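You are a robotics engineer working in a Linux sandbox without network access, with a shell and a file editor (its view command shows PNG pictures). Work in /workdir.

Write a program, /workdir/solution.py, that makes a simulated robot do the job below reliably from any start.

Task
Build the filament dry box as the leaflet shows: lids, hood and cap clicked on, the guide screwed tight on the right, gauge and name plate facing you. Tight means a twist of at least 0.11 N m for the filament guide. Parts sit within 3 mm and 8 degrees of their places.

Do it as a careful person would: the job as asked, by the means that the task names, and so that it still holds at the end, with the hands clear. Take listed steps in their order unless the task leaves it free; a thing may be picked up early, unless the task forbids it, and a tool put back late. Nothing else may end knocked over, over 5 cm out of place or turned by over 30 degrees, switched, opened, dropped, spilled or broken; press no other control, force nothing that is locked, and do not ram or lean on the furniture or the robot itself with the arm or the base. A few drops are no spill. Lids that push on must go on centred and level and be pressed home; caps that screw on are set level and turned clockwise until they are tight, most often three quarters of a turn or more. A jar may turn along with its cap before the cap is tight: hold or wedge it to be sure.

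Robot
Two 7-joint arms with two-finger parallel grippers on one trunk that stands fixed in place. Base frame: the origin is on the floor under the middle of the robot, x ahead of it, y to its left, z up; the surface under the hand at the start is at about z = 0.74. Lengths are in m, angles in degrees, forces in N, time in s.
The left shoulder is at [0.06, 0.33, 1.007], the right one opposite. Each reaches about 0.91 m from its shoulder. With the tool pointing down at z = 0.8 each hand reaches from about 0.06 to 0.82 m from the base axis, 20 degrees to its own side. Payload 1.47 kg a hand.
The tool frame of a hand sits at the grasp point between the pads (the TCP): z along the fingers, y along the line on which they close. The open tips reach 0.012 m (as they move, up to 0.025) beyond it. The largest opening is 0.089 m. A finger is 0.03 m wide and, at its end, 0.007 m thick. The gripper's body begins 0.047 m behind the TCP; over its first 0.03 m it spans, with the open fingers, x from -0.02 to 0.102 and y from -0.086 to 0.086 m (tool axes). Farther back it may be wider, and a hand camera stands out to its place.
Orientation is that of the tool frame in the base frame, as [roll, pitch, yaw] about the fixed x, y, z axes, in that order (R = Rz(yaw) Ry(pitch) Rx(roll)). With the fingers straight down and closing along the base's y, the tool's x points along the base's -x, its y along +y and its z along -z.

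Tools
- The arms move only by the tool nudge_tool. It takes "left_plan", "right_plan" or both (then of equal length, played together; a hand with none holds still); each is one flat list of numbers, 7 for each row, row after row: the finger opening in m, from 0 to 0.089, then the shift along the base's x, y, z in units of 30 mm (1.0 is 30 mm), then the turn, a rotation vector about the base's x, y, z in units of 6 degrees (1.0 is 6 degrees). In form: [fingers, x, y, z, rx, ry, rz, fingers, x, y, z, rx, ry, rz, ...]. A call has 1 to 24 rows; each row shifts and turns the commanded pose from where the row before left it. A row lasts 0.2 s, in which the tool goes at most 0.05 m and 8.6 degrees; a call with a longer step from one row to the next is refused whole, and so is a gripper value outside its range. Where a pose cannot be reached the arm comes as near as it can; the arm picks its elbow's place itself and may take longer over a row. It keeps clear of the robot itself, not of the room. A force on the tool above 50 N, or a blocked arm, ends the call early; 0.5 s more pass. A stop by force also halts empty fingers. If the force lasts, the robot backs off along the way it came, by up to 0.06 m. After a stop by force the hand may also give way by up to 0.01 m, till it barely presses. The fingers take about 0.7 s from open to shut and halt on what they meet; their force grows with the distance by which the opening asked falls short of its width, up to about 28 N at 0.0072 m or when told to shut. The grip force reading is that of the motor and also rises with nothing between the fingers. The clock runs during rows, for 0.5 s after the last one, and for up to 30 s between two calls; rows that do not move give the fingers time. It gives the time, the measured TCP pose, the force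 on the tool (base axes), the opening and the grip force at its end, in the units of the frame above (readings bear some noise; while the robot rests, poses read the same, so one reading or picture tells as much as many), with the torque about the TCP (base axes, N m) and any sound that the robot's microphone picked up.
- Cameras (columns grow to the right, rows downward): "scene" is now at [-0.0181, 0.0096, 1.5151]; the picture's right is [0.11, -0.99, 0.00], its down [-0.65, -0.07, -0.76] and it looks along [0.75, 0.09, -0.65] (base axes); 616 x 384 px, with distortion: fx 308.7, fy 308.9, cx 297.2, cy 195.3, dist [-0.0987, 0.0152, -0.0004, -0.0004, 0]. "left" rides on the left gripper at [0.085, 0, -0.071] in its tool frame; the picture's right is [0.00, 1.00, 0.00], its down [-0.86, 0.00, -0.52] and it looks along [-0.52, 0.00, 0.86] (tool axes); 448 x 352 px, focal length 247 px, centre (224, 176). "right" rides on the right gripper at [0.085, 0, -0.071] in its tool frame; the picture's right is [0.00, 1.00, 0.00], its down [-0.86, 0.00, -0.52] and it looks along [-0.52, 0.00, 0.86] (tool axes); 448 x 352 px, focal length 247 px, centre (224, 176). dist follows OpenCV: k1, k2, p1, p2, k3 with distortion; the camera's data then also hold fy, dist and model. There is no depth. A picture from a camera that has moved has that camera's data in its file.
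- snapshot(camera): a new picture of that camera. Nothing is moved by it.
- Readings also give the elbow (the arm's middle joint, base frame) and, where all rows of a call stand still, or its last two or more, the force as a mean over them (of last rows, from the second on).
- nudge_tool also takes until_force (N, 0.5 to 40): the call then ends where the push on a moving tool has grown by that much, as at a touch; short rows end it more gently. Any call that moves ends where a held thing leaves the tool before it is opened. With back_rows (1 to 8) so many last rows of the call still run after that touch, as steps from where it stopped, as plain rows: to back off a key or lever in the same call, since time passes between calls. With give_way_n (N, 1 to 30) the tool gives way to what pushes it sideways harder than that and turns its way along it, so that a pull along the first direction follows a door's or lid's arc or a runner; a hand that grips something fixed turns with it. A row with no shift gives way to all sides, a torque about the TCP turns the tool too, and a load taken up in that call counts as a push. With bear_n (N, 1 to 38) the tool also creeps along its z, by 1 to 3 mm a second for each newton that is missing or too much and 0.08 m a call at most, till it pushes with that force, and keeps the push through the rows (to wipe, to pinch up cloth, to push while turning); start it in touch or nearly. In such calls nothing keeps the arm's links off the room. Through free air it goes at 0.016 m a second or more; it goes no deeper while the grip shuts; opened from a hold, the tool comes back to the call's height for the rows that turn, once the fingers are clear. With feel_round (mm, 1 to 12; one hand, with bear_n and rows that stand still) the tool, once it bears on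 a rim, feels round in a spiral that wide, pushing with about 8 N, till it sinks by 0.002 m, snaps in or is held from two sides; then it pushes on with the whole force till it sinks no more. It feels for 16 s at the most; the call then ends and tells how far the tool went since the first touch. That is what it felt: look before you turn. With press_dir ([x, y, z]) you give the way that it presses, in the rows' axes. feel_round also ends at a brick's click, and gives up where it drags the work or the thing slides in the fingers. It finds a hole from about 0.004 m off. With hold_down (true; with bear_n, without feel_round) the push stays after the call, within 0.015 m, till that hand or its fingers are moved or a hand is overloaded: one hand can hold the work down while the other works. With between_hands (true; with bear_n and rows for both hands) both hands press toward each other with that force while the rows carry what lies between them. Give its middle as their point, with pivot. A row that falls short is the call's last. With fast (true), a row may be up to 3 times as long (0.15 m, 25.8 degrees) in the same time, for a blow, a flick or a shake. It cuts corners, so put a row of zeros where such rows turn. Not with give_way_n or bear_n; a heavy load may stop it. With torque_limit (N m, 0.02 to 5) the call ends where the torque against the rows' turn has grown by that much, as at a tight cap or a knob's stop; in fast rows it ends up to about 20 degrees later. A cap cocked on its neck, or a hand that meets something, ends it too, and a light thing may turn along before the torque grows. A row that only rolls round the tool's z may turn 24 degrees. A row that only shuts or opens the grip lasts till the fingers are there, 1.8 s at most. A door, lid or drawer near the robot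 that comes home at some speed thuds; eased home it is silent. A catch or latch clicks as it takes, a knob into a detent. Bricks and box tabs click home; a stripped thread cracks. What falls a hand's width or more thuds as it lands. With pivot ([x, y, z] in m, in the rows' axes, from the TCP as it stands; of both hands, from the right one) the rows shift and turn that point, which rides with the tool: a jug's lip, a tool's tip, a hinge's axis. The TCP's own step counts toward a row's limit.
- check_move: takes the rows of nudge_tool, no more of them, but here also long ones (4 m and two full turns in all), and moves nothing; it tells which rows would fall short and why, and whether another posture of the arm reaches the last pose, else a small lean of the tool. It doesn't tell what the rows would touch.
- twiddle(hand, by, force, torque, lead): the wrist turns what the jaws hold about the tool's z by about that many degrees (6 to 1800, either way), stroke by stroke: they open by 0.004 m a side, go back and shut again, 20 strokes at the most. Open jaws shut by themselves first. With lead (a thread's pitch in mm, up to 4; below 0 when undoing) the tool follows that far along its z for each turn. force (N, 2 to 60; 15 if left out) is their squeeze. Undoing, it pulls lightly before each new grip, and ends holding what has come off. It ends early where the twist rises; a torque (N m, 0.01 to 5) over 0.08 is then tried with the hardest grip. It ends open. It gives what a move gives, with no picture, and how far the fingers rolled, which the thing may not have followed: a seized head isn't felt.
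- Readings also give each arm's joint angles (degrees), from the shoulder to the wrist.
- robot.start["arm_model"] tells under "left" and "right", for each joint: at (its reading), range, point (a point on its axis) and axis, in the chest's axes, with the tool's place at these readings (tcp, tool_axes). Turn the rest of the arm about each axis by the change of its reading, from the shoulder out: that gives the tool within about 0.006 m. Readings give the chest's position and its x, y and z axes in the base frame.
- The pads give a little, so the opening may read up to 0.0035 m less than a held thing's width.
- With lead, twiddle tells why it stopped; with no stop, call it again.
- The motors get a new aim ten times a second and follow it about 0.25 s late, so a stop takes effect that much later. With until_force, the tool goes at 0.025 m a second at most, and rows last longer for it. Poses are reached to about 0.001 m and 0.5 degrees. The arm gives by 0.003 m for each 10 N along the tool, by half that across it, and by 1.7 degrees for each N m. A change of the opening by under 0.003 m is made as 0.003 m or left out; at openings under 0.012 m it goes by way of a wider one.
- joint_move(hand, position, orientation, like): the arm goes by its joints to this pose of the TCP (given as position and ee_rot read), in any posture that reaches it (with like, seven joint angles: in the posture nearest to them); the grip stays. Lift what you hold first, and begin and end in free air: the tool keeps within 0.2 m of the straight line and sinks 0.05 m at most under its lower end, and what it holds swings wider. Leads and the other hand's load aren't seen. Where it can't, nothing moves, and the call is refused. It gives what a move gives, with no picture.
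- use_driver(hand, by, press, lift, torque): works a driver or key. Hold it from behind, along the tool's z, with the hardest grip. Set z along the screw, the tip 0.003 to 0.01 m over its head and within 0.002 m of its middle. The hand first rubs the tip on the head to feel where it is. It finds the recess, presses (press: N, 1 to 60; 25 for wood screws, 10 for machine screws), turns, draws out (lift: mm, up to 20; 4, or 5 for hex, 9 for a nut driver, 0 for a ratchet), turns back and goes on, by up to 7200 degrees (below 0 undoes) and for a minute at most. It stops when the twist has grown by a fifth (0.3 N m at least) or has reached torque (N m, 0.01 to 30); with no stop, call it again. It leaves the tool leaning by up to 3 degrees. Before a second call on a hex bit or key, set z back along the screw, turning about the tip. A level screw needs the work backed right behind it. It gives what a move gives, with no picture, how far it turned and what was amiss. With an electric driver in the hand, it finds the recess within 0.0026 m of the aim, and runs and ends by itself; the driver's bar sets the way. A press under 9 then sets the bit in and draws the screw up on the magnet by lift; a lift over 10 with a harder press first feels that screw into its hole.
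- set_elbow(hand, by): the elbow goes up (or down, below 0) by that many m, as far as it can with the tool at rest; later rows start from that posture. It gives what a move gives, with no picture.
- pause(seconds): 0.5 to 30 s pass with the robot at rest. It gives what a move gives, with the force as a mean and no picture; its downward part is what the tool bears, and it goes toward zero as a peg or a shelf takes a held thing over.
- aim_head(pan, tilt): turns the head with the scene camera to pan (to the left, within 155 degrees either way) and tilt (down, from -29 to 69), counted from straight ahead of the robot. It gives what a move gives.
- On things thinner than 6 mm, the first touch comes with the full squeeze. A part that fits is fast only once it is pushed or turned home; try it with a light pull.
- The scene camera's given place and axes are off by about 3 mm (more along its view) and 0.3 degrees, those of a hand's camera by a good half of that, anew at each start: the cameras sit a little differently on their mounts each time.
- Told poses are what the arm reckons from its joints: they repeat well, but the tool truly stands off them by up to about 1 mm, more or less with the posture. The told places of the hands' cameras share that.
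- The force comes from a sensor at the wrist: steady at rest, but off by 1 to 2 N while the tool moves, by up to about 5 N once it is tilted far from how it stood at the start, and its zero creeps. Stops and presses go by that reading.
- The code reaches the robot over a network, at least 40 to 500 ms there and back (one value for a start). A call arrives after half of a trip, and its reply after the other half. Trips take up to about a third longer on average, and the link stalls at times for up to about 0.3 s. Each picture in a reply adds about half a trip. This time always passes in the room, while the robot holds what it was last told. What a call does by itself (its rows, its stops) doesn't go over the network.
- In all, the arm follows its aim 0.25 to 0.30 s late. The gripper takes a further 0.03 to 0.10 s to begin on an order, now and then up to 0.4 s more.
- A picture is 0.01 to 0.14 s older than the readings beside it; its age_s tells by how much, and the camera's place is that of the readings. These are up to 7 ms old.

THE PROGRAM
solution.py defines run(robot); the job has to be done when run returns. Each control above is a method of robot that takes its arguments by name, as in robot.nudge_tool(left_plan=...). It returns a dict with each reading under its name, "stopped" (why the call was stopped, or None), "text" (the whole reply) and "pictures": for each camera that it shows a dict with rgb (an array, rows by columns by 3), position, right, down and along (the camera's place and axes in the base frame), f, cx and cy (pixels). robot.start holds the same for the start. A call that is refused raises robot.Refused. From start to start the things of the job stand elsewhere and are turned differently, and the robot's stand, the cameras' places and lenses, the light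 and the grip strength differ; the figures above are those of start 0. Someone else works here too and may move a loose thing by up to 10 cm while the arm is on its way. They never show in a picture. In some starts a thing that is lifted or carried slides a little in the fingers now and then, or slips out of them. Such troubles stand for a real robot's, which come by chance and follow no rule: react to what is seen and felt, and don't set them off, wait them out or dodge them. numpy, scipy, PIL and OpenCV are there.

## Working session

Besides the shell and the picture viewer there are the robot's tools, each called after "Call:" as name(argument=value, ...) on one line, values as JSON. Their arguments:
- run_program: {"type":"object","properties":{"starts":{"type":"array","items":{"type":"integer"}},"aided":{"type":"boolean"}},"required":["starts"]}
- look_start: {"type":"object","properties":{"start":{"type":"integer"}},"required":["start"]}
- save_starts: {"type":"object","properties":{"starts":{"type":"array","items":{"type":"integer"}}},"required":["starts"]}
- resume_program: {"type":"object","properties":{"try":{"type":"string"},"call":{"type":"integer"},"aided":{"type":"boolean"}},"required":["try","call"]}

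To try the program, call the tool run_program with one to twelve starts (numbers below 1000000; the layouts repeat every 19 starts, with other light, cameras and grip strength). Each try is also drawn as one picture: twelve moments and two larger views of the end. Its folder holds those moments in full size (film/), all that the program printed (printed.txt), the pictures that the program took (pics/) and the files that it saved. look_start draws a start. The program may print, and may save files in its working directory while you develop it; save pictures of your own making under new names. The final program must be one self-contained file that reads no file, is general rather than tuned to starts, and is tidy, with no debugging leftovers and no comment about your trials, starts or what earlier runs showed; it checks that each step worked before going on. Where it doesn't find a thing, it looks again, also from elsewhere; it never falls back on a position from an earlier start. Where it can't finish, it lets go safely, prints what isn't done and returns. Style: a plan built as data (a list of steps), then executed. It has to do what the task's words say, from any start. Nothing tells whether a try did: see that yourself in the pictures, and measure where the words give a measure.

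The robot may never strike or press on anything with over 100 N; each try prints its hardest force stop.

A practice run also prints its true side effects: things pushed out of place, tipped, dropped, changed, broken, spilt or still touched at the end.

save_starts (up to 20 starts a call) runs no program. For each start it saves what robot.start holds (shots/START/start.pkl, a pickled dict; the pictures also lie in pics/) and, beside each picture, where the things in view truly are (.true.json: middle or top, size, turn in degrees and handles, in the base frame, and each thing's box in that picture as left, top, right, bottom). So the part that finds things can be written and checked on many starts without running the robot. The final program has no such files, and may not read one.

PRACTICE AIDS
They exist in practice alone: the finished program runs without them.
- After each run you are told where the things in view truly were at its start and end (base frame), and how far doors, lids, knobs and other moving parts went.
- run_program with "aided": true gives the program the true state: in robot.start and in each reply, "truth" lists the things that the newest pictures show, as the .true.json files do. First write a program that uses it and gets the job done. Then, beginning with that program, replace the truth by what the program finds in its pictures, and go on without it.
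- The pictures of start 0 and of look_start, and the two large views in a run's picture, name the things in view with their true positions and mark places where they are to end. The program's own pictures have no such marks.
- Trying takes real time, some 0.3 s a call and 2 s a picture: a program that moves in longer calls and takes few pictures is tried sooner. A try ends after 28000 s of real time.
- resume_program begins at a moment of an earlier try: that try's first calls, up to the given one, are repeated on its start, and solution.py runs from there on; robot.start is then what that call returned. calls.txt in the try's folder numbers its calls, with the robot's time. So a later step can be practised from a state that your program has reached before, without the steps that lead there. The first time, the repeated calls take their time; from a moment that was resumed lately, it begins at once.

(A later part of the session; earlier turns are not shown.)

```bash
cd /workdir && sed -e 's/  */ /g' runs/006_start0/printed.txt | cut -c1-220 | head -120
```

```text
jm right t 3.3 p [ 550.3 -500.7 999.6] err [ 0.3 -0.7 -0.4] [ 0. 0. -0.1] F [0.2, 0.0, 0.1] M [0.0, 0.02, 0.0] g 0.0887 0.1 q [-14 8 -6 101 1 70 -20]
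 q [-16. 8. -3. 101. 0. 70. -19.] dq 3.0
== spool hole
jm left t 8.2 p [ 653.2 175.2 1005.9] err [ 0.1 0.25 -0.1 ] [-0.06 0.19 0.3 ] F [-0.4, 0.4, 0.6] M [-0.03, 0.08, -0.03] g 0.0887 0.1 q [ 27 12 2 128 -128 63 59]
 q [ 27. 12. 1. 128. -128. 63. 59.] dq 0.0
rel left t 9.6 p [ 653.1 175.4 1006. ] err [-0.1 0.2 0.1] [-0. -0. -0.5] F [-0.5, 0.2, 0.8] M [-0.03, 0.1, 0.0] g 0.06 0.1 q [ 26 12 2 128 -128 62 59]
rel left t 12.8 p [652.8 174.9 846.2] err [-0.3 -0.05 0.2 ] [ 0.06 -0.19 0.2 ] F [-0.5, 0.4, 0.7] M [-0.03, 0.09, -0.03] g 0.06 0.1 q [ 28 36 2 124 -132 77 74]
rel left t 17.3 p [719.9 195. 845.7] err [-0.19 0.81 -0.5 ] [0. 0. 0.] F [-0.6, 0.8, 0.5] M [-0.01, 0.06, -0.11] g 0.06 0.1 q [ 24 42 0 112 -137 70 73]
rel left t 18.5 p [719.7 194.8 846. ] err [-0.2 -0.2 0.3] [0. 0. 0.] F [-0.5, 0.8, 0.4] M [-0.02, 0.05, -0.09] g 0.06 0.1 q [ 24 42 0 112 -137 70 73]
rel left t 20.6 p [719.6 194.3 846.8] err [-0.1 -0.5 0.8] [-0.12 0.07 -0.1 ] F [-0.8, 0.5, 0.6] M [-0.05, 0.09, -0.08] g 0.0376 27.5 q [ 24 42 0 112 -137 70 73]
rel left t 22.9 p [719.4 194.5 896. ] err [-0.2 0.2 -0.8] [ 0. -0. 0.1] F [-0.4, 0.4, -2.1] M [-0.03, 0.09, -0.04] g 0.0376 27.3 q [ 24 34 0 115 -136 66 69]
rel left t 26.7 p [720. 194.6 846.7] err [ 0.6 0.1 10.7] [-0. 0. -0.1] F [-0.3, 0.7, 0.1] M [-0.02, 0.13, -0.06] g 0.0376 26.8 stopped in row 15 (left hand): the force q [ 24 42 0 112 -137 70 73]
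rel left t 28.5 p [720. 194.5 846.6] err [ 0. -0.1 -0.1] [0. 0. 0.] F [-0.4, 0.3, 0.7] M [-0.03, 0.09, -0.02] g 0.06 0.1 q [ 24 42 0 112 -137 70 73]
rel left t 30.7 p [652.8 175.4 846.9] err [0.09 0.19 0.3 ] [0. 0. 0.] F [-0.6, 0.6, 0.7] M [-0.03, 0.09, -0.07] g 0.06 0.0 q [ 28 36 2 124 -132 77 74]
rel left t 32.5 p [ 652.6 175.8 1047.7] err [-0.2 0.4 0.8] [0. 0. 0.] F [-0.5, 0.5, 0.4] M [-0.02, 0.04, -0.05] g 0.06 0.0 q [ 26 7 2 127 -126 59 54]
jm left t 35.8 p [ 450. 550.1 1050. ] err [0. 0.1 0. ] [ 0.21 -0.06 -0.07] F [0.1, 0.0, 0.0] M [0.01, 0.02, -0.01] g 0.06 0.1 q [-25 -14 -6 120 2 64 -21]
 q [-25. -14. -5. 120. 2. 64. -21.] dq 0.0
== compliance
jm right t 36.9 p [ 620.2 -520. 919.9] err [ 0.2 0. -0.1] [0.1 0.2 0.1] F [0.0, 0.0, -0.3] M [0.01, 0.0, -0.01] g 0.0887 0.0 q [-17 26 -2 90 1 64 -20]
 q [-17. 26. -2. 91. 1. 64. -19.] dq 0.0
rel right t 38.3 p [ 620.1 -520.2 920.2] err [-0.1 -0.2 0.3] [0. 0. 0.] F [0.1, -0.2, -0.1] M [0.02, 0.01, 0.0] g 0.0 22.8 q [-17 26 -3 90 1 64 -20]
rel right t 40.1 p [ 619.9 -520.4 784.5] err [-0.2 -0.2 -0.7] [0. 0. 0.] F [0.2, -0.1, 0.0] M [0.01, 0.02, 0.01] g 0.0 23.1 q [-17 36 -2 98 2 46 -20]
rel right t 42.5 p [ 619.9 -520.3 764.2] err [0. 0.1 9.7] [0. 0. 0.] F [0.0, 0.1, 0.4] M [-0.02, -0.01, 0.0] g 0.0 22.8 stopped in row 9 (right hand): the force q [-17 38 -2 98 2 44 -20]
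rel right t 43.7 p [ 620. -520.3 764.2] err [0.1 0. 0. ] [0. 0. 0.] F [0.1, -0.1, 0.0] M [0.02, 0.02, 0.0] g 0.0 23.1 q [-17 38 -2 98 2 44 -20]
rel right t 44.9 p [ 620.3 -520.5 764.2] err [ 0.3 -0.2 3. ] [ 0. -0.2 0. ] F [-2.6, 0.8, 4.9] M [0.01, -0.01, 0.02] g 0.0 22.1 q [-17 38 -2 98 2 44 -20]
rel right t 46.0 p [ 620.4 -520.5 764.1] err [0.1 0. 2.9] [-0. 0.1 0. ] F [-5.9, 1.6, 10.4] M [0.08, 0.06, 0.01] g 0.0 22.5 q [-17 38 -2 98 2 44 -20]
rel right t 47.2 p [ 620.6 -520.5 764.2] err [0.2 0. 3.1] [-0.2 -0.2 -0.1] F [-5.6, 1.3, 14.2] M [0.06, 0.23, 0.02] g 0.0 22.5 q [-17 38 -2 98 2 44 -20]
rel right t 48.2 p [ 619.8 -520. 766.5] err [-0.8 0.5 -9.7] [0.2 0.1 0.1] F [0.0, -0.3, 0.0] M [0.03, 0.0, 0.0] g 0.0 22.9 q [-17 38 -2 98 2 44 -20]
rel right t 51.4 p [ 620.3 -520.7 764.2] err [ 0.5 -0.7 -2.3] [-0.1 -0. -0.1] F [-16.9, 4.8, 30.5] M [0.11, 0.42, 0.03] g 0.0 22.8 q [-17 39 -2 98 2 44 -20]
rel right t 53.0 p [ 619.6 -520. 897.1] err [ -0.7 0.7 -17.1] [-0. -0.1 0. ] F [0.1, -0.1, 0.3] M [0.02, 0.02, -0.01] g 0.0 22.3 q [-17 27 -3 93 1 60 -20]
jm right t 54.5 p [ 680.1 -520.3 920.5] err [ 0.1 -0.3 0.5] [-0. 0.1 0.2] F [-0.8, 0.3, 0.0] M [-0.05, -0.11, -0.03] g 0.0 22.4 q [-23 21 6 109 19 23 -34]
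 q [-22. 21. 4. 109. 20. 23. -35.] dq 1.0
rel right t 55.3 p [ 680. -520.2 920. ] err [-0.1 0.1 -0.5] [-0. 0. -0.1] F [-0.9, 0.6, -0.1] M [-0.08, -0.13, -0.04] g 0.0 23.0 q [-23 21 6 109 19 23 -34]
rel right t 57.1 p [ 680. -520. 784.4] err [ 0. 0.2 -0.6] [0.09 0. 0.05] F [-1.0, 0.3, -0.2] M [-0.04, -0.14, -0.02] g 0.0 22.9 q [-28 37 12 110 24 6 -43]
rel right t 59.2 p [ 679.9 -520.3 768.8] err [-0.1 -0.3 14.4] [-0. 0.1 -0. ] F [-0.8, 0.2, 0.1] M [-0.03, -0.09, -0.01] g 0.0 22.7 stopped in row 8 (right hand): the force q [-28 39 13 110 24 4 -44]
rel right t 60.4 p [ 680. -520.3 768.8] err [0.1 0. 0. ] [ 0. -0.1 0. ] F [-0.7, 0.3, 0.1] M [-0.03, -0.09, -0.01] g 0.0 22.7 q [-28 39 13 110 24 4 -44]
rel right t 61.6 p [ 680.3 -520.4 768.8] err [ 0.3 -0.1 3. ] [-0.09 -0. 0.05] F [-2.8, 0.8, 4.4] M [-0.01, -0.05, 0.0] g 0.0 22.7 q [-28 39 13 110 24 4 -44]
rel right t 62.8 p [ 680.4 -520.4 768.7] err [0.1 0. 2.9] [ 0. -0.1 -0. ] F [-5.0, 1.8, 8.8] M [-0.01, 0.06, -0.03] g 0.0 22.8 q [-28 39 13 110 24 4 -44]
rel right t 64.0 p [ 680.5 -520.4 768.5] err [0.1 0. 2.8] [0. 0. 0.] F [-7.8, 2.7, 13.2] M [0.01, 0.1, -0.02] g 0.0 22.1 q [-28 39 13 110 24 4 -44]
rel right t 65.0 p [ 679.5 -519.5 771.8] err [-1. 0.9 -8.7] [ 0.09 0.1 -0.05] F [-0.7, 0.5, -0.4] M [-0.06, -0.12, -0.04] g 0.0 22.4 q [-28 39 13 110 24 4 -44]
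rel right t 68.2 p [ 680.4 -519.8 768.6] err [ 0.9 -0.3 -3.2] [-0.26 -0.4 0.05] F [-16.2, 5.7, 30.7] M [0.1, 0.35, -0.03] g 0.0 22.4 q [-29 40 14 110 24 3 -44]
rel right t 70.4 p [ 679.6 -520.2 897.5] err [ -0.8 -0.4 -21.1] [0.17 0.3 0. ] F [-0.9, 0.4, -0.1] M [-0.05, -0.12, -0.03] g 0.0 22.7 q [-24 23 7 110 20 20 -36]
jm right t 71.7 p [ 710.1 -519.9 919.7] err [ 0.1 0.1 -0.3] [-0.21 0.2 0.09] F [-1.1, 0.5, -0.4] M [-0.06, -0.17, -0.05] g 0.0 22.2 q [-44 28 32 112 26 1 -47]
 q [-45. 28. 32. 112. 27. 1. -47.] dq 0.0
rel right t 73.3 p [ 710. -520. 920.2] err [-0.1 -0.1 0.5] [0. 0. 0.] F [-1.1, 0.5, -0.2] M [-0.05, -0.15, -0.05] g 0.0 22.7 q [-44 27 32 112 26 1 -47]
rel right t 75.1 p [ 710. -519.8 784.9] err [ 0. 0.2 -0.3] [ 0.14 -0.3 0.04] F [-1.2, 0.5, -0.3] M [-0.04, -0.16, -0.05] g 0.0 22.5 q [-48 49 37 111 20 -16 -53]
rel right t 77.2 p [ 710. -520.1 768.2] err [ 0. -0.3 13.3] [-0. 0.1 0. ] F [-1.1, 0.6, 0.4] M [-0.05, -0.1, -0.05] g 0.0 22.4 stopped in row 8 (right hand): the force q [-48 52 37 110 19 -17 -54]
rel right t 78.4 p [ 710. -520.1 768.2] err [0. 0. 0.] [0. 0. 0.] F [-1.1, 0.7, 0.0] M [-0.07, -0.13, -0.07] g 0.0 23.1 q [-48 52 37 110 19 -17 -54]
rel right t 79.6 p [ 710.2 -520.1 768.2] err [0.2 0. 3. ] [-0.07 -0.2 0.03] F [-3.0, 0.9, 4.3] M [-0.05, -0.09, -0.06] g 0.0 22.6 q [-48 52 37 110 19 -17 -54]
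rel right t 80.8 p [ 710.3 -520.1 768.2] err [0.1 0. 3. ] [-0.07 -0.1 0.03] F [-5.6, 1.3, 8.5] M [-0.02, -0.08, -0.05] g 0.0 22.6 q [-48 52 37 110 18 -17 -54]
rel right t 82.0 p [ 710.4 -520.1 768.1] err [0.1 0. 2.9] [-0.07 -0.1 -0.07] F [-7.9, 1.8, 12.8] M [0.0, -0.03, -0.04] g 0.0 22.7 q [-48 52 38 110 18 -18 -54]
rel right t 83.0 p [ 709.7 -520.2 770.9] err [-0.7 -0.1 -9.2] [0.21 0.4 0.01] F [-1.1, 0.4, -0.3] M [-0.05, -0.15, -0.04] g 0.0 22.2 q [-48 51 37 110 19 -17 -53]
rel right t 86.2 p [ 710.2 -520.2 767.7] err [ 0.5 0. -3.2] [-0.41 -0.9 0.07] F [-17.7, 4.2, 30.4] M [0.09, 0.13, 0.0] g 0.0 22.8 q [-48 53 38 110 17 -18 -53]
rel right t 87.6 p [ 709. -519.5 896. ] err [ -1.2 0.7 -21.7] [ 0.56 0.9 -0.43] F [-1.1, 0.5, -0.9] M [-0.05, -0.19, -0.05] g 0.0 22.8 q [-46 31 34 114 23 -3 -46]
== body
UNREACH [ 0.75 -0.52 0.95]
rel right t 89.2 p [ 709.5 -519.5 786.2] err [0.5 0. 0.2] [-0. -0.1 0. ] F [-0.9, 0.7, -0.2] M [-0.07, -0.12, -0.07] g 0.0 22.7 q [-48 48 36 111 17 -16 -50]
rel right t 91.2 p [ 710.1 -519.8 768. ] err [ 0.6 -0.3 51.8] [0. 0. 0.] F [-1.0, 0.4, 0.2] M [-0.05, -0.11, -0.05] g 0.0 22.6 stopped in row 7 (right hand): the force q [-47 51 36 110 16 -17 -50]
rel right t 93.4 p [ 709.9 -520.7 917.4] err [-0.2 -0.9 -0.6] [0. 0. 0.] F [-1.1, 0.5, 0.2] M [-0.05, -0.1, -0.05] g 0.0 22.8 q [-47 28 34 113 20 0 -42]
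UNREACH [ 0.75 -0.52 0.95]
rel right t 95.1 p [ 709.4 -519.8 806.9] err [-0.5 0.9 -0.5] [0. 0. 0.] F [-0.9, 0.6, -0.2] M [-0.05, -0.12, -0.06] g 0.0 22.9 q [-48 45 36 112 16 -14 -47]
rel right t 98.2 p [ 710.1 -520.8 768.1] err [ 0.7 -1. 31.2] [0. 0. 0.] F [-1.2, 0.5, 0.7] M [-0.07, -0.09, -0.07] g 0.0 22.8 stopped in row 13 (right hand): the forc q [-47 51 35 110 14 -17 -48]
rel right t 99.8 p [ 709.6 -519.9 918. ] err [-0.5 0.9 -0.1] [-0.07 0. 0.03] F [-0.9, 0.7, -0.2] M [-0.07, -0.13, -0.07] g 0.0 22.5 q [-48 28 35 114 18 0 -40]
UNREACH [ 0.75 -0.52 0.95]
rel right t 102.1 p [ 709.7 -520.2 808. ] err [ 0.1 -0.3 0. ] [ 0.07 -0. -0.03] F [-0.9, 0.4, -0.2] M [-0.04, -0.13, -0.05] g 0.0 22.8 q [-47 45 35 113 14 -14 -44]
rel right t 105.3 p [ 710.4 -520.1 767.8] err [ 0.7 0.1 29.8] [0. 0. 0.] F [-1.1, 0.4, 0.1] M [-0.04, -0.13, -0.04] g 0.0 22.5 stopped in row 13 (right hand): the forc q [-47 51 34 110 11 -17 -45]
rel right t 106.7 p [ 709.2 -520. 916.3] err [-1.2 0.1 -1.5] [ 0. 0.1 -0.1] F [-0.6, 0.1, -0.3] M [-0.01, -0.07, -0.02] g 0.0 22.7 q [-48 29 35 114 16 -1 -38]
== hood
UNREACH [ 0.78 -0.33 0.96]
rel right t 108.7 p [ 709.9 -520.3 918.2] err [ 0.7 -0.3 1.9] [-0. -0.1 0.1] F [-1.1, 0.8, -0.2] M [-0.08, -0.14, -0.08] g 0.0887 0.1 q [-48 29 35 114 16 0 -38]
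rel right t 113.8 p [ 776.2 -330. 849.8] err [ 0.28 0.97 -1.2 ] [-0.14 0. 0.2 ] F [0.1, -0.1, 0.0] M [0.02, 0.01, -0.01] g 0.0887 0.0 q [ -9 70 34 31 -32 84 -125]
rel right t 117.2 p [ 776.3 -330.1 804. ] err [ 0.1 -0.1 0.2] [0. 0. 0.] F [0.1, 0.0, 0.0] M [-0.01, 0.01, 0.0] g 0.0887 0.1 q [ -11 70 34 39 -33 77 -124]
rel right t 119.2 p [ 776.5 -330.4 804.1] err [ 0.2 -0.3 0.1] [-0.15 -0.14 0. ] F [-1.1, -0.2, 0.7] M [0.0, -0.11, 0.05] g 0.06 28.1 q [ -11 70 34 39 -33 77 -124]
rel right t 122.7 p [ 776. -329.4 833.6] err [-0.5 1. -0.5] [ 0. 0.14 -0. ] F [0.0, 0.3, -3.2] M [-0.2, -0.15, 0.01] g 0.06 27.6 q [ -10 69 34 35 -32 81 -125]
rel right t 127.2 p [ 734.6 -330.2 893.7] err [-1.4 -0.8 0.1] [0. 0. 0.] F [0.1, -0.2, -3.1] M [-0.13, -0.13, -0.01] g 0.06 28.1 q [ -20 52 37 60 -29 76 -120]
rel right t 132.8 p [ 734.7 -330.5 974.3] err [ 0.1 -0.3 0.6] [0. 0. 0.] F [0.0, -0.1, -3.2] M [-0.16, -0.15, 0.0] g 0.06 27.3 q [ -15 52 36 45 -28 90 -123]
```

```bash
cd /workdir && cat src/a_geom.py src/b_kin.py
```

```text
import functools
import itertools

import cv2
import numpy as np
from scipy import ndimage
from scipy.spatial.transform import Rotation

HANDS = ("left", "right")
X, Y, Z = np.eye(3)


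class Trouble(Exception):
    """A step did not work out; the job looks again and tries once more."""


# ---------------------------------------------------------------- frames

def frame(p=(0, 0, 0), R=None):
    T = np.eye(4)
    T[:3, 3] = p
    if R is not None:
        T[:3, :3] = R
    return T


def turn(axis, degrees):
    return frame(R=Rotation.from_rotvec(np.asarray(axis, float) * np.radians(degrees)).as_matrix())


def shift(x=0.0, y=0.0, z=0.0):
    return frame((x, y, z))


def inverse(T):
    return frame(-T[:3, :3].T @ T[:3, 3], T[:3, :3].T)


def apply(T, points):
    return np.asarray(points, float) @ T[:3, :3].T + T[:3, 3]


def about(point, axis, degrees):
    return frame(point) @ turn(axis, degrees) @ frame(-np.asarray(point))


def unit(v):
    return v / (np.linalg.norm(v, axis=-1, keepdims=True) + 1e-12)


def angle_between(a, b):
    return float(np.degrees(np.arccos(np.clip(unit(a) @ unit(b), -1, 1))))


def heading(v):
    return float(np.degrees(np.arctan2(v[1], v[0])))


def wrap(degrees, period=360.0):
    return (degrees + period / 2) % period - period / 2


def distance(A, B):
    return float(np.linalg.norm(A[:3, 3] - B[:3, 3]))


def twist_between(A, B):
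    """Rotation vector, in degrees and base axes, that turns A into B."""
    return Rotation.from_matrix(B[:3, :3] @ A[:3, :3].T).as_rotvec(degrees=True)


def tool_axes(azimuth, lean):
    """Tool leaning `lean` from straight down toward `azimuth`, its camera on that side."""
    return turn(Z, azimuth) @ turn(Y, -lean) @ turn(X, 180)


# ---------------------------------------------------------------- arm kinematics

class Kinematics:
    """Forward and inverse kinematics of one arm, for many postures at once (degrees)."""

    REST = np.array([20.0, 10.0, 0.0, 90.0, 0.0, 60.0, 0.0])
    STIFF = np.array([0.04, 0.04, 0.4, 0.0, 0.2, 0.0, 0.02])

    def __init__(self, start, hand):
        model = start["arm_model"][hand]
        chest = frame(start["chest position"], np.array(start["chest axes"]).T)
        self.zero = np.array(model["at"], float)
        self.low, self.high = np.array(model["range"], float).T
        self.points = apply(chest, model["point"])
        self.axes = unit(np.array(model["axis"]) @ chest[:3, :3].T)
        self.tool = chest @ frame(model["tcp"], Rotation.from_matrix(np.array(model["tool_axes"]).T).as_matrix())
        self.shoulder = self.points[0]
        self.side = np.sign(self.shoulder[1])
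        self.cross = np.array([np.cross(np.eye(3), a) for a in self.axes])

    def forward(self, q):
        """Tool frames, and each joint's point and axis."""
        q = np.atleast_2d(q)
        n = len(q)
        angle = np.radians(q - self.zero)
        R, t = np.tile(np.eye(3), (n, 1, 1)), np.zeros((n, 3))
        points, axes = np.empty((n, 7, 3)), np.empty((n, 7, 3))
        for j, K in enumerate(self.cross):
            points[:, j], axes[:, j] = R @ self.points[j] + t, R @ self.axes[j]
            a = angle[:, j, None, None]
            R = R @ (np.eye(3) + np.sin(a) * K + (1 - np.cos(a)) * (K @ K))
            t = points[:, j] - R @ self.points[j]
        T = np.tile(np.eye(4), (n, 1, 1))
        T[:, :3, :3], T[:, :3, 3] = R @ self.tool[:3, :3], R @ self.tool[:3, 3] + t
        return T, points, axes

    def _linearise(self, q, goals):
        T, points, axes = self.forward(q)
        spin = Rotation.from_matrix(goals[:, :3, :3] @ T[:, :3, :3].transpose(0, 2, 1)).as_rotvec()
        error = np.concatenate([goals[:, :3, 3] - T[:, :3, 3], 0.3 * spin], axis=1)
        J = np.concatenate([np.cross(axes, T[:, None, :3, 3] - points), 0.3 * axes], axis=2)
        return error, J.transpose(0, 2, 1)

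    def solve(self, goals, q, rounds=12, rest=None):
        """Damped least squares from the postures q; the free elbow is drawn toward `rest`."""
        q = np.array(q, float)
        for k in range(rounds):
            error, J = self._linearise(q, goals)
            back = J.transpose(0, 2, 1) @ np.linalg.inv(J @ J.transpose(0, 2, 1) + 2e-4 * np.eye(6))
            wish = np.radians(rest - q) * self.STIFF if rest is not None and k < rounds - 6 else 0 * q
            step = wish + (back @ (error - (J @ wish[..., None])[..., 0])[..., None])[..., 0]
            step /= np.maximum(1.0, np.abs(step).max(axis=1, keepdims=True) / 0.5)
            q = np.clip(q + np.degrees(step), self.low + 4, self.high - 4)
        error, J = self._linearise(q, goals)
        ease = np.sqrt(np.abs(np.linalg.eigvalsh(J @ J.transpose(0, 2, 1))[:, 0]))
        return q, np.where(np.linalg.norm(error, axis=1) < 0.0008, ease, 0.0)

    def postures(self, goals, wrist=0.0):
        """An elbow-up posture for each goal with the forearm rolled near `wrist`, and its ease."""
        rest = self.REST + wrist * np.eye(7)[4]
        q = np.tile(rest, (len(goals), 1))
        out = goals[:, :3, 3] - 0.2 * goals[:, :3, 2] - self.shoulder
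        q[:, 0] = -self.side * np.degrees(np.arctan2(out[:, 1], out[:, 0]))
        local = self.forward(q)[0][:, :3, :3].transpose(0, 2, 1) @ goals[:, :3, :3]
        roll = np.degrees(np.arctan2(local[:, 1, 0] - local[:, 0, 1], local[:, 0, 0] + local[:, 1, 1]))
        q[:, 6] = np.clip(roll * np.sign(self.axes[6] @ self.tool[:3, 2]), -160, 160)
        return self.solve(goals, q, rounds=26, rest=rest)

    def balls(self, q):
        """Centres and radii of balls that cover the elbow, forearm and wrist."""
        T, points, axes = self.forward(q)
        elbow, wrist, flange = points[:, 3], points[:, 4], points[:, 6]
        back = axes[:, 4] * np.sign(((elbow - wrist) * axes[:, 4]).sum(axis=1, keepdims=True))
        centres = [elbow, wrist] + [wrist + back * d for d in (0.07, 0.14, 0.21, 0.28)]
        centres += [flange - T[:, :3, 2] * d for d in (0.04, 0.11)]
        return np.stack(centres, axis=1), np.array([0.08, 0.075, 0.07, 0.06, 0.06, 0.06, 0.055, 0.06])
```

```bash
cd /workdir && cat src/c_shape.py src/d_models.py src/e_view.py
```

```text
# ---------------------------------------------------------------- solids

class Solid:
    """A box, or a cylinder along its z, with its place in the owner's frame (metres)."""

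    def __init__(self, is_round, T, half, drawn=True):
        self.is_round, self.T, self.half, self.drawn = is_round, T, np.array(half, float), drawn
        self.back = inverse(T)

    def clearance(self, points):
        p = np.abs(apply(self.back, points))
        if self.is_round:
            d = np.stack([np.hypot(p[..., 0], p[..., 1]) - self.half[0], p[..., 2] - self.half[2]], axis=-1)
        else:
            d = p - self.half
        return np.linalg.norm(np.maximum(d, 0), axis=-1) + np.minimum(d.max(axis=-1), 0)

    def hides(self, eye, points, grow):
        """Whether the line of sight to each point runs through the solid."""
        o, half = apply(self.back, eye), self.half + grow
        d = apply(self.back, points) - o
        d = np.where(np.abs(d) < 1e-9, 1e-9, d)
        a, b = (-half - o) / d, (half - o) / d
        near, far = np.minimum(a, b).max(axis=1), np.maximum(a, b).min(axis=1)
        if self.is_round:
            dd, od = (d[:, :2] ** 2).sum(axis=1), d[:, :2] @ o[:2]
            root = np.sqrt(np.maximum(od ** 2 - dd * (o[:2] @ o[:2] - half[0] ** 2), 0))
            near, far = np.maximum(near, (-od - root) / dd), np.minimum(far, (-od + root) / dd)
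        return np.minimum(far, 1.0) > np.maximum(near, 0.0)

    def edges(self, eye, step):
        """Points on the edges and outline, with their directions."""
        r, _, h = self.half
        if self.is_round:
            e = apply(self.back, eye)
            runs = [circle(0, 0, z, r, step) for z in (-h, h)]
            spread = np.arccos(min(1.0, r / max(np.hypot(e[0], e[1]), 1e-9)))
            for a in np.arctan2(e[1], e[0]) + np.array([-spread, spread]):
                runs.append(line((r * np.cos(a), r * np.sin(a), -h), (r * np.cos(a), r * np.sin(a), h), step))
        else:
            corners = self.half * list(itertools.product((-1, 1), repeat=3))
            runs = [line(a, b, step) for a, b in itertools.combinations(corners, 2) if (a != b).sum() == 1]
        runs = np.vstack(runs)
        return np.hstack([apply(self.T, runs[:, :3]), runs[:, 3:] @ self.T[:3, :3].T])

    def surface(self, step):
        """Points spread over the surface."""
        ticks = [np.linspace(-h, h, int(np.ceil(2 * h / step)) + 1) for h in self.half]
        p = np.array(list(itertools.product(*ticks)))
        p = p[(np.abs(p) >= self.half - 1e-9).any(axis=1)]
        if self.is_round:
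            p[:, :2] = unit(p[:, :2]) * np.abs(p[:, :2]).max(axis=1, keepdims=True)
        return apply(self.T, p)


def line(a, b, step):
    a, b = np.asarray(a, float), np.asarray(b, float)
    n = max(1, int(np.linalg.norm(b - a) / step))
    return np.hstack([a + (b - a) * ((np.arange(n) + 0.5) / n)[:, None], np.tile(unit(b - a), (n, 1))])


def circle(x, y, z, r, step):
    a = np.linspace(0, 2 * np.pi, max(12, int(2 * np.pi * r / step)), endpoint=False)
    return np.c_[x + r * np.cos(a), y + r * np.sin(a), z + 0 * a, -np.sin(a), np.cos(a), 0 * a]


def box(xs, ys, zs, drawn=True):
    """A box from its extents in millimetres."""
    spans = np.array([xs, ys, zs], float) / 1000
    return Solid(False, frame(spans.mean(axis=1)), np.abs(spans[:, 1] - spans[:, 0]) / 2, drawn)


def cylinder(radius, zs, x=0.0, y=0.0, drawn=True):
    """An upright cylinder from its measures in millimetres."""
    return Solid(True, frame(np.array([x, y, sum(zs) / 2]) / 1000),
                 np.array([radius, radius, (zs[1] - zs[0]) / 2]) / 1000, drawn)


class Shape:
    """Solids, and further lines (two ends) and level circles (x, y, z, radius) in millimetres."""

    def __init__(self, solids, lines=(), circles=(), clear=False):
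        self.solids, self.clear = solids, clear
        self.lines = np.array(lines, float) / 1000
        self.circles = np.array(circles, float) / 1000
        self.corners = np.vstack([s.surface(1.0) if not s.is_round else s.surface(s.half[0] / 2) for s in solids])
        self.low, self.high = self.corners.min(axis=0), self.corners.max(axis=0)
        self.middle = (self.low + self.high) / 2
        self.radius = np.linalg.norm(self.corners - self.middle, axis=1).max()

    def clearance(self, T, points):
        local = apply(inverse(T), points)
        return np.min([s.clearance(local) for s in self.solids], axis=0)

    def hides(self, T, eye, points, grow):
        back = inverse(T)
        eye, points = apply(back, eye), apply(back, points)
        return np.any([s.hides(eye, points, grow) for s in self.solids], axis=0)

    def edges(self, T, eye, step):
        local_eye = apply(inverse(T), eye)
        runs = [s.edges(local_eye, step) for s in self.solids if s.drawn]
        runs += [line(a, b, step) for a, b in self.lines] + [circle(*c, step) for c in self.circles]
        runs = np.vstack(runs)
        return apply(T, runs[:, :3]), runs[:, 3:] @ T[:3, :3].T

    def surface(self, step):
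        return np.vstack([s.surface(step) for s in self.solids])


# ---------------------------------------------------------------- the hand

TABLE = 0.74
OPEN = 0.089
MOUNT = frame((0.085, 0, -0.071), np.array([[0, 1, 0], [-0.85535, 0, -0.51805], [-0.51805, 0, 0.85535]]).T)


def finger_tip(gap):
    """How far the finger tips reach beyond the TCP; they swing on links."""
    return float(np.sqrt(0.055 ** 2 - (gap / 2 - 0.009) ** 2) - 0.030)


def hand_parts(gap):
    """The solids of a hand at this opening, each with the room it is to keep and its grain."""
    g, t = gap * 500, finger_tip(gap) * 1000
    parts = [(cylinder(57, (-160, -76)), 0.006, 0.016), (box((50, 103), (-22, 22), (-100, -47)), 0.006, 0.014)]
    for s in (-1, 1):
        parts += [(box((-15, 15), (s * g, s * (g + 7.5)), (t - 14, t)), 0.001, 0.005),
                  (box((-15, 15), (s * g, s * (g + 12)), (t - 37, t - 14)), 0.001, 0.008),
                  (box((-20, 20), (s * g, s * (g + 22)), (t - 51, t - 37)), 0.002, 0.014),
                  (box((-20, 20), (s * g, s * (g + 39)), (-76, t - 51)), 0.003, 0.014)]
    return parts


@functools.lru_cache(None)
def hand_points(gap):
    clouds = [(solid.surface(grain), room) for solid, room, grain in hand_parts(gap)]
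    return np.vstack([c for c, _ in clouds]), np.hstack([np.full(len(c), room) for c, room in clouds])


def finger_shape(gap):
    return Shape([solid for solid, _, _ in hand_parts(gap)[2:]])


def finger_outline(gap):
    """The edges of the finger tips as the hand's own camera sees them."""
    g, t = gap * 500, finger_tip(gap) * 1000 - 1.4
    lines = []
    for s in (-1, 1):
        inner, outer = s * g, s * (g + 7.5)
        lines += [[(14.8, s * (g + 2), t - 0.25), (14.8, outer, t - 0.25)], [(12, inner, t), (-12, inner, t)],
                  [(-14.6, inner, t - 2), (-14.6, inner, t - 26)], [(14.8, outer, t), (14.8, outer, t - 13)]]
    return Shape([box((-1, 1), (-1, 1), (t - 1, t), drawn=False)], lines, clear=True)


# ---------------------------------------------------------------- pictures

class View:
    """A picture, its camera's frame (right, down, along) and what blocks its sight."""

    def __init__(self, picture, T=None, blockers=()):
        axes = np.array([picture["right"], picture["down"], picture["along"]]).T
        self.T = frame(picture["position"], axes) if T is None else T
        self.blockers = list(blockers)
        self.rgb = cv2.GaussianBlur(np.asarray(picture["rgb"], np.float32), (0, 0), 0.6)
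        self.K = np.array([[picture["f"], 0, picture["cx"] - 0.5],
                           [0, picture.get("fy", picture["f"]), picture["cy"] - 0.5], [0, 0, 1]])
        self.dist = np.array(picture.get("dist", np.zeros(5)), float)

    @property
    def eye(self):
        return self.T[:3, 3]

    def project(self, points):
        c = apply(inverse(self.T), np.atleast_2d(points))
        n = c[:, :2] / np.maximum(c[:, 2:], 1e-3)
        r2 = np.minimum((n ** 2).sum(axis=1, keepdims=True), 3.0)
        return n * (1 + self.dist[0] * r2 + self.dist[1] * r2 ** 2) * np.diag(self.K)[:2] + self.K[:2, 2]

    def on_level(self, pixels, z):
        """Where the rays through these pixels meet the level z."""
        n = cv2.undistortPoints(np.array(pixels, float).reshape(-1, 1, 2), self.K, self.dist)[:, 0]
        rays = np.c_[n, np.ones(len(n))] @ self.T[:3, :3].T
        return self.eye + rays * (z - self.eye[2]) / np.minimum(rays[:, 2:], -1e-3)

    def shows(self, points, others=(), border=3):
        """Which points are inside the picture and not behind a hand or one of `others`."""
        points = np.atleast_2d(points)
        uv = self.project(points)
        seen = ((uv >= border) & (uv < np.array(self.rgb.shape[1::-1]) - 1 - border)).all(axis=1)
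        for shape, T in self.blockers:
            seen &= ~shape.hides(T, self.eye, points, 0.0012)
        for shape, T in others:
            seen &= ~shape.hides(T, self.eye, points, 0.0002)
        return seen

    def colours(self, uv, image=None):
        image = self.rgb if image is None else image
        uv = np.asarray(uv, np.float32)
        flat = uv.reshape(-1, uv.shape[-2], 2)
        values = cv2.remap(image, flat[..., 0], flat[..., 1], cv2.INTER_LINEAR, borderMode=cv2.BORDER_REPLICATE)
        return values.reshape(uv.shape[:-1] + image.shape[2:])


class Outline:
    """The visible edges of a shape in a view, and the contrast found across each of them."""

    TICK = 0.5

    def __init__(self, view, shape, T, others, span):
        depth = np.linalg.norm(apply(T, shape.middle) - view.eye)
        points, along = shape.edges(T, view.eye, 2.5 * depth / view.K[0, 0])
        self.whole = np.ones(len(points), bool) if shape.clear else ~shape.hides(T, view.eye, points, -0.0002)
        self.keep = self.whole & view.shows(points, others)
        self.view, self.points = view, points[self.keep]
        self.offsets = np.arange(-span, span + self.TICK / 2, self.TICK)
        if len(self.points) == 0:
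            return
        self.uv = view.project(self.points)
        tangent = unit(view.project(self.points + 1e-4 * along[self.keep]) - self.uv)
        self.normal = tangent[:, ::-1] * [1, -1]
        across = self.uv[:, None] + self.normal[:, None] * np.r_[-span - 0.5, self.offsets, span + 0.5][:, None]
        profile = np.mean([view.colours(across + k * tangent[:, None]) for k in (-1, 0, 1)], axis=0)
        level = ndimage.uniform_filter1d(profile.mean(axis=2), 13, axis=1)[:, 1:-1]
        self.contrast = np.linalg.norm(profile[:, 2:] - profile[:, :-2], axis=2) / (level + 25)
        self.merit = self.contrast ** 2 / (self.contrast ** 2 + 0.08 ** 2)

    def slopes(self, moves):
        """Pixels across the edge for one unit of each move."""
        return np.stack([((self.view.project(apply(m(0.01), self.points)) - self.uv) * self.normal).sum(axis=1) * 100
                         for m in moves], axis=1)

    def nearest_edge(self, width):
        """Offset of the likeliest edge across each point, and its weight."""
        c = self.contrast
        peak = (c[:, 1:-1] >= c[:, :-2]) & (c[:, 1:-1] > c[:, 2:])
        score = peak * np.sqrt(c[:, 1:-1]) * np.exp(-0.5 * (self.offsets[1:-1] / width) ** 2)
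        rows, k = np.arange(len(c)), score.argmax(axis=1) + 1
        a, b, d = c[rows, k - 1], c[rows, k], c[rows, k + 1]
        offset = self.offsets[k] + self.TICK * np.clip(0.5 * (a - d) / np.minimum(a - 2 * b + d, -1e-9), -0.5, 0.5)
        return offset, self.merit[rows, k] * (score.max(axis=1) > 0)


def slide(axis, reach):
    """A freedom of a fit: a shift along an axis, of about `reach` metres."""
    return lambda centre: lambda u: frame(np.asarray(axis) * reach * u)


def swivel(axis, reach):
    """A freedom of a fit: a turn about an axis through the thing, of about `reach` degrees."""
    return lambda centre: lambda u: about(centre, axis, reach * u)


def align(views, shape, T, freedoms, others=(), search=True):
    """Moves a shape within its freedoms until its edges lie on those of the views.

    Gives the pose, the share of its edges that found contrast, and the share in sight.
    """
    moves = [f(apply(T, shape.middle)) for f in freedoms]
    start, total = T, np.zeros(len(moves))

    def outlines(span):
        pose = start
        for move, u in zip(moves, total):
            pose = move(u) @ pose
        found = [Outline(v, shape, pose, others, span) for v in views]
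        return pose, [o for o in found if len(o.points) >= 8]

    for scale in (1.0, 0.3) if search else ():
        T, lines = outlines(26 if scale == 1.0 else 9)
        if not lines:
            return T, 0.0, 0.0
        slopes = np.vstack([o.slopes(moves) for o in lines])
        ticks = int(min(15, 2500 ** (1 / len(moves)))) | 1
        grid = scale * np.array(list(itertools.product(np.linspace(-1, 1, ticks), repeat=len(moves))))
        coarse = scale * np.sqrt((slopes ** 2).mean(axis=0)).max() / (ticks - 1) / Outline.TICK
        merit = ndimage.gaussian_filter1d(np.vstack([o.merit for o in lines]), max(0.7 * coarse, 0.5), axis=1)
        some = np.arange(0, len(merit), 1 + len(merit) // 500)
        index = np.rint(grid @ slopes[some].T / Outline.TICK + merit.shape[1] // 2).astype(int)
        score = merit[some, np.clip(index, 0, merit.shape[1] - 1)].mean(axis=1)
        total += grid[np.argmax(score * (1 - 0.03 * ((total + grid) ** 2).sum(axis=1)))]
    for width in (2.0, 1.3, 1.0, 0.8, None):
        T, lines = outlines(5)
        if not lines:
            return T, 0.0, 0.0
        offset, weight = np.hstack([o.nearest_edge(width or 1.0) for o in lines])
        if width is None:
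            return (T, float(np.mean(weight * (np.abs(offset) < 1.0))),
                    max(o.keep.sum() / o.whole.sum() for o in lines))
        slopes, step = np.vstack([o.slopes(moves) for o in lines]), np.zeros(len(moves))
        for _ in range(4):
            w = weight / (1 + ((offset - slopes @ step) / (0.7 * width)) ** 2) ** 2
            step = np.linalg.solve(slopes.T @ (slopes * w[:, None]) + 4 * np.eye(len(moves)),
                                   slopes.T @ (w * offset) - 4 * total)
        total += step
```

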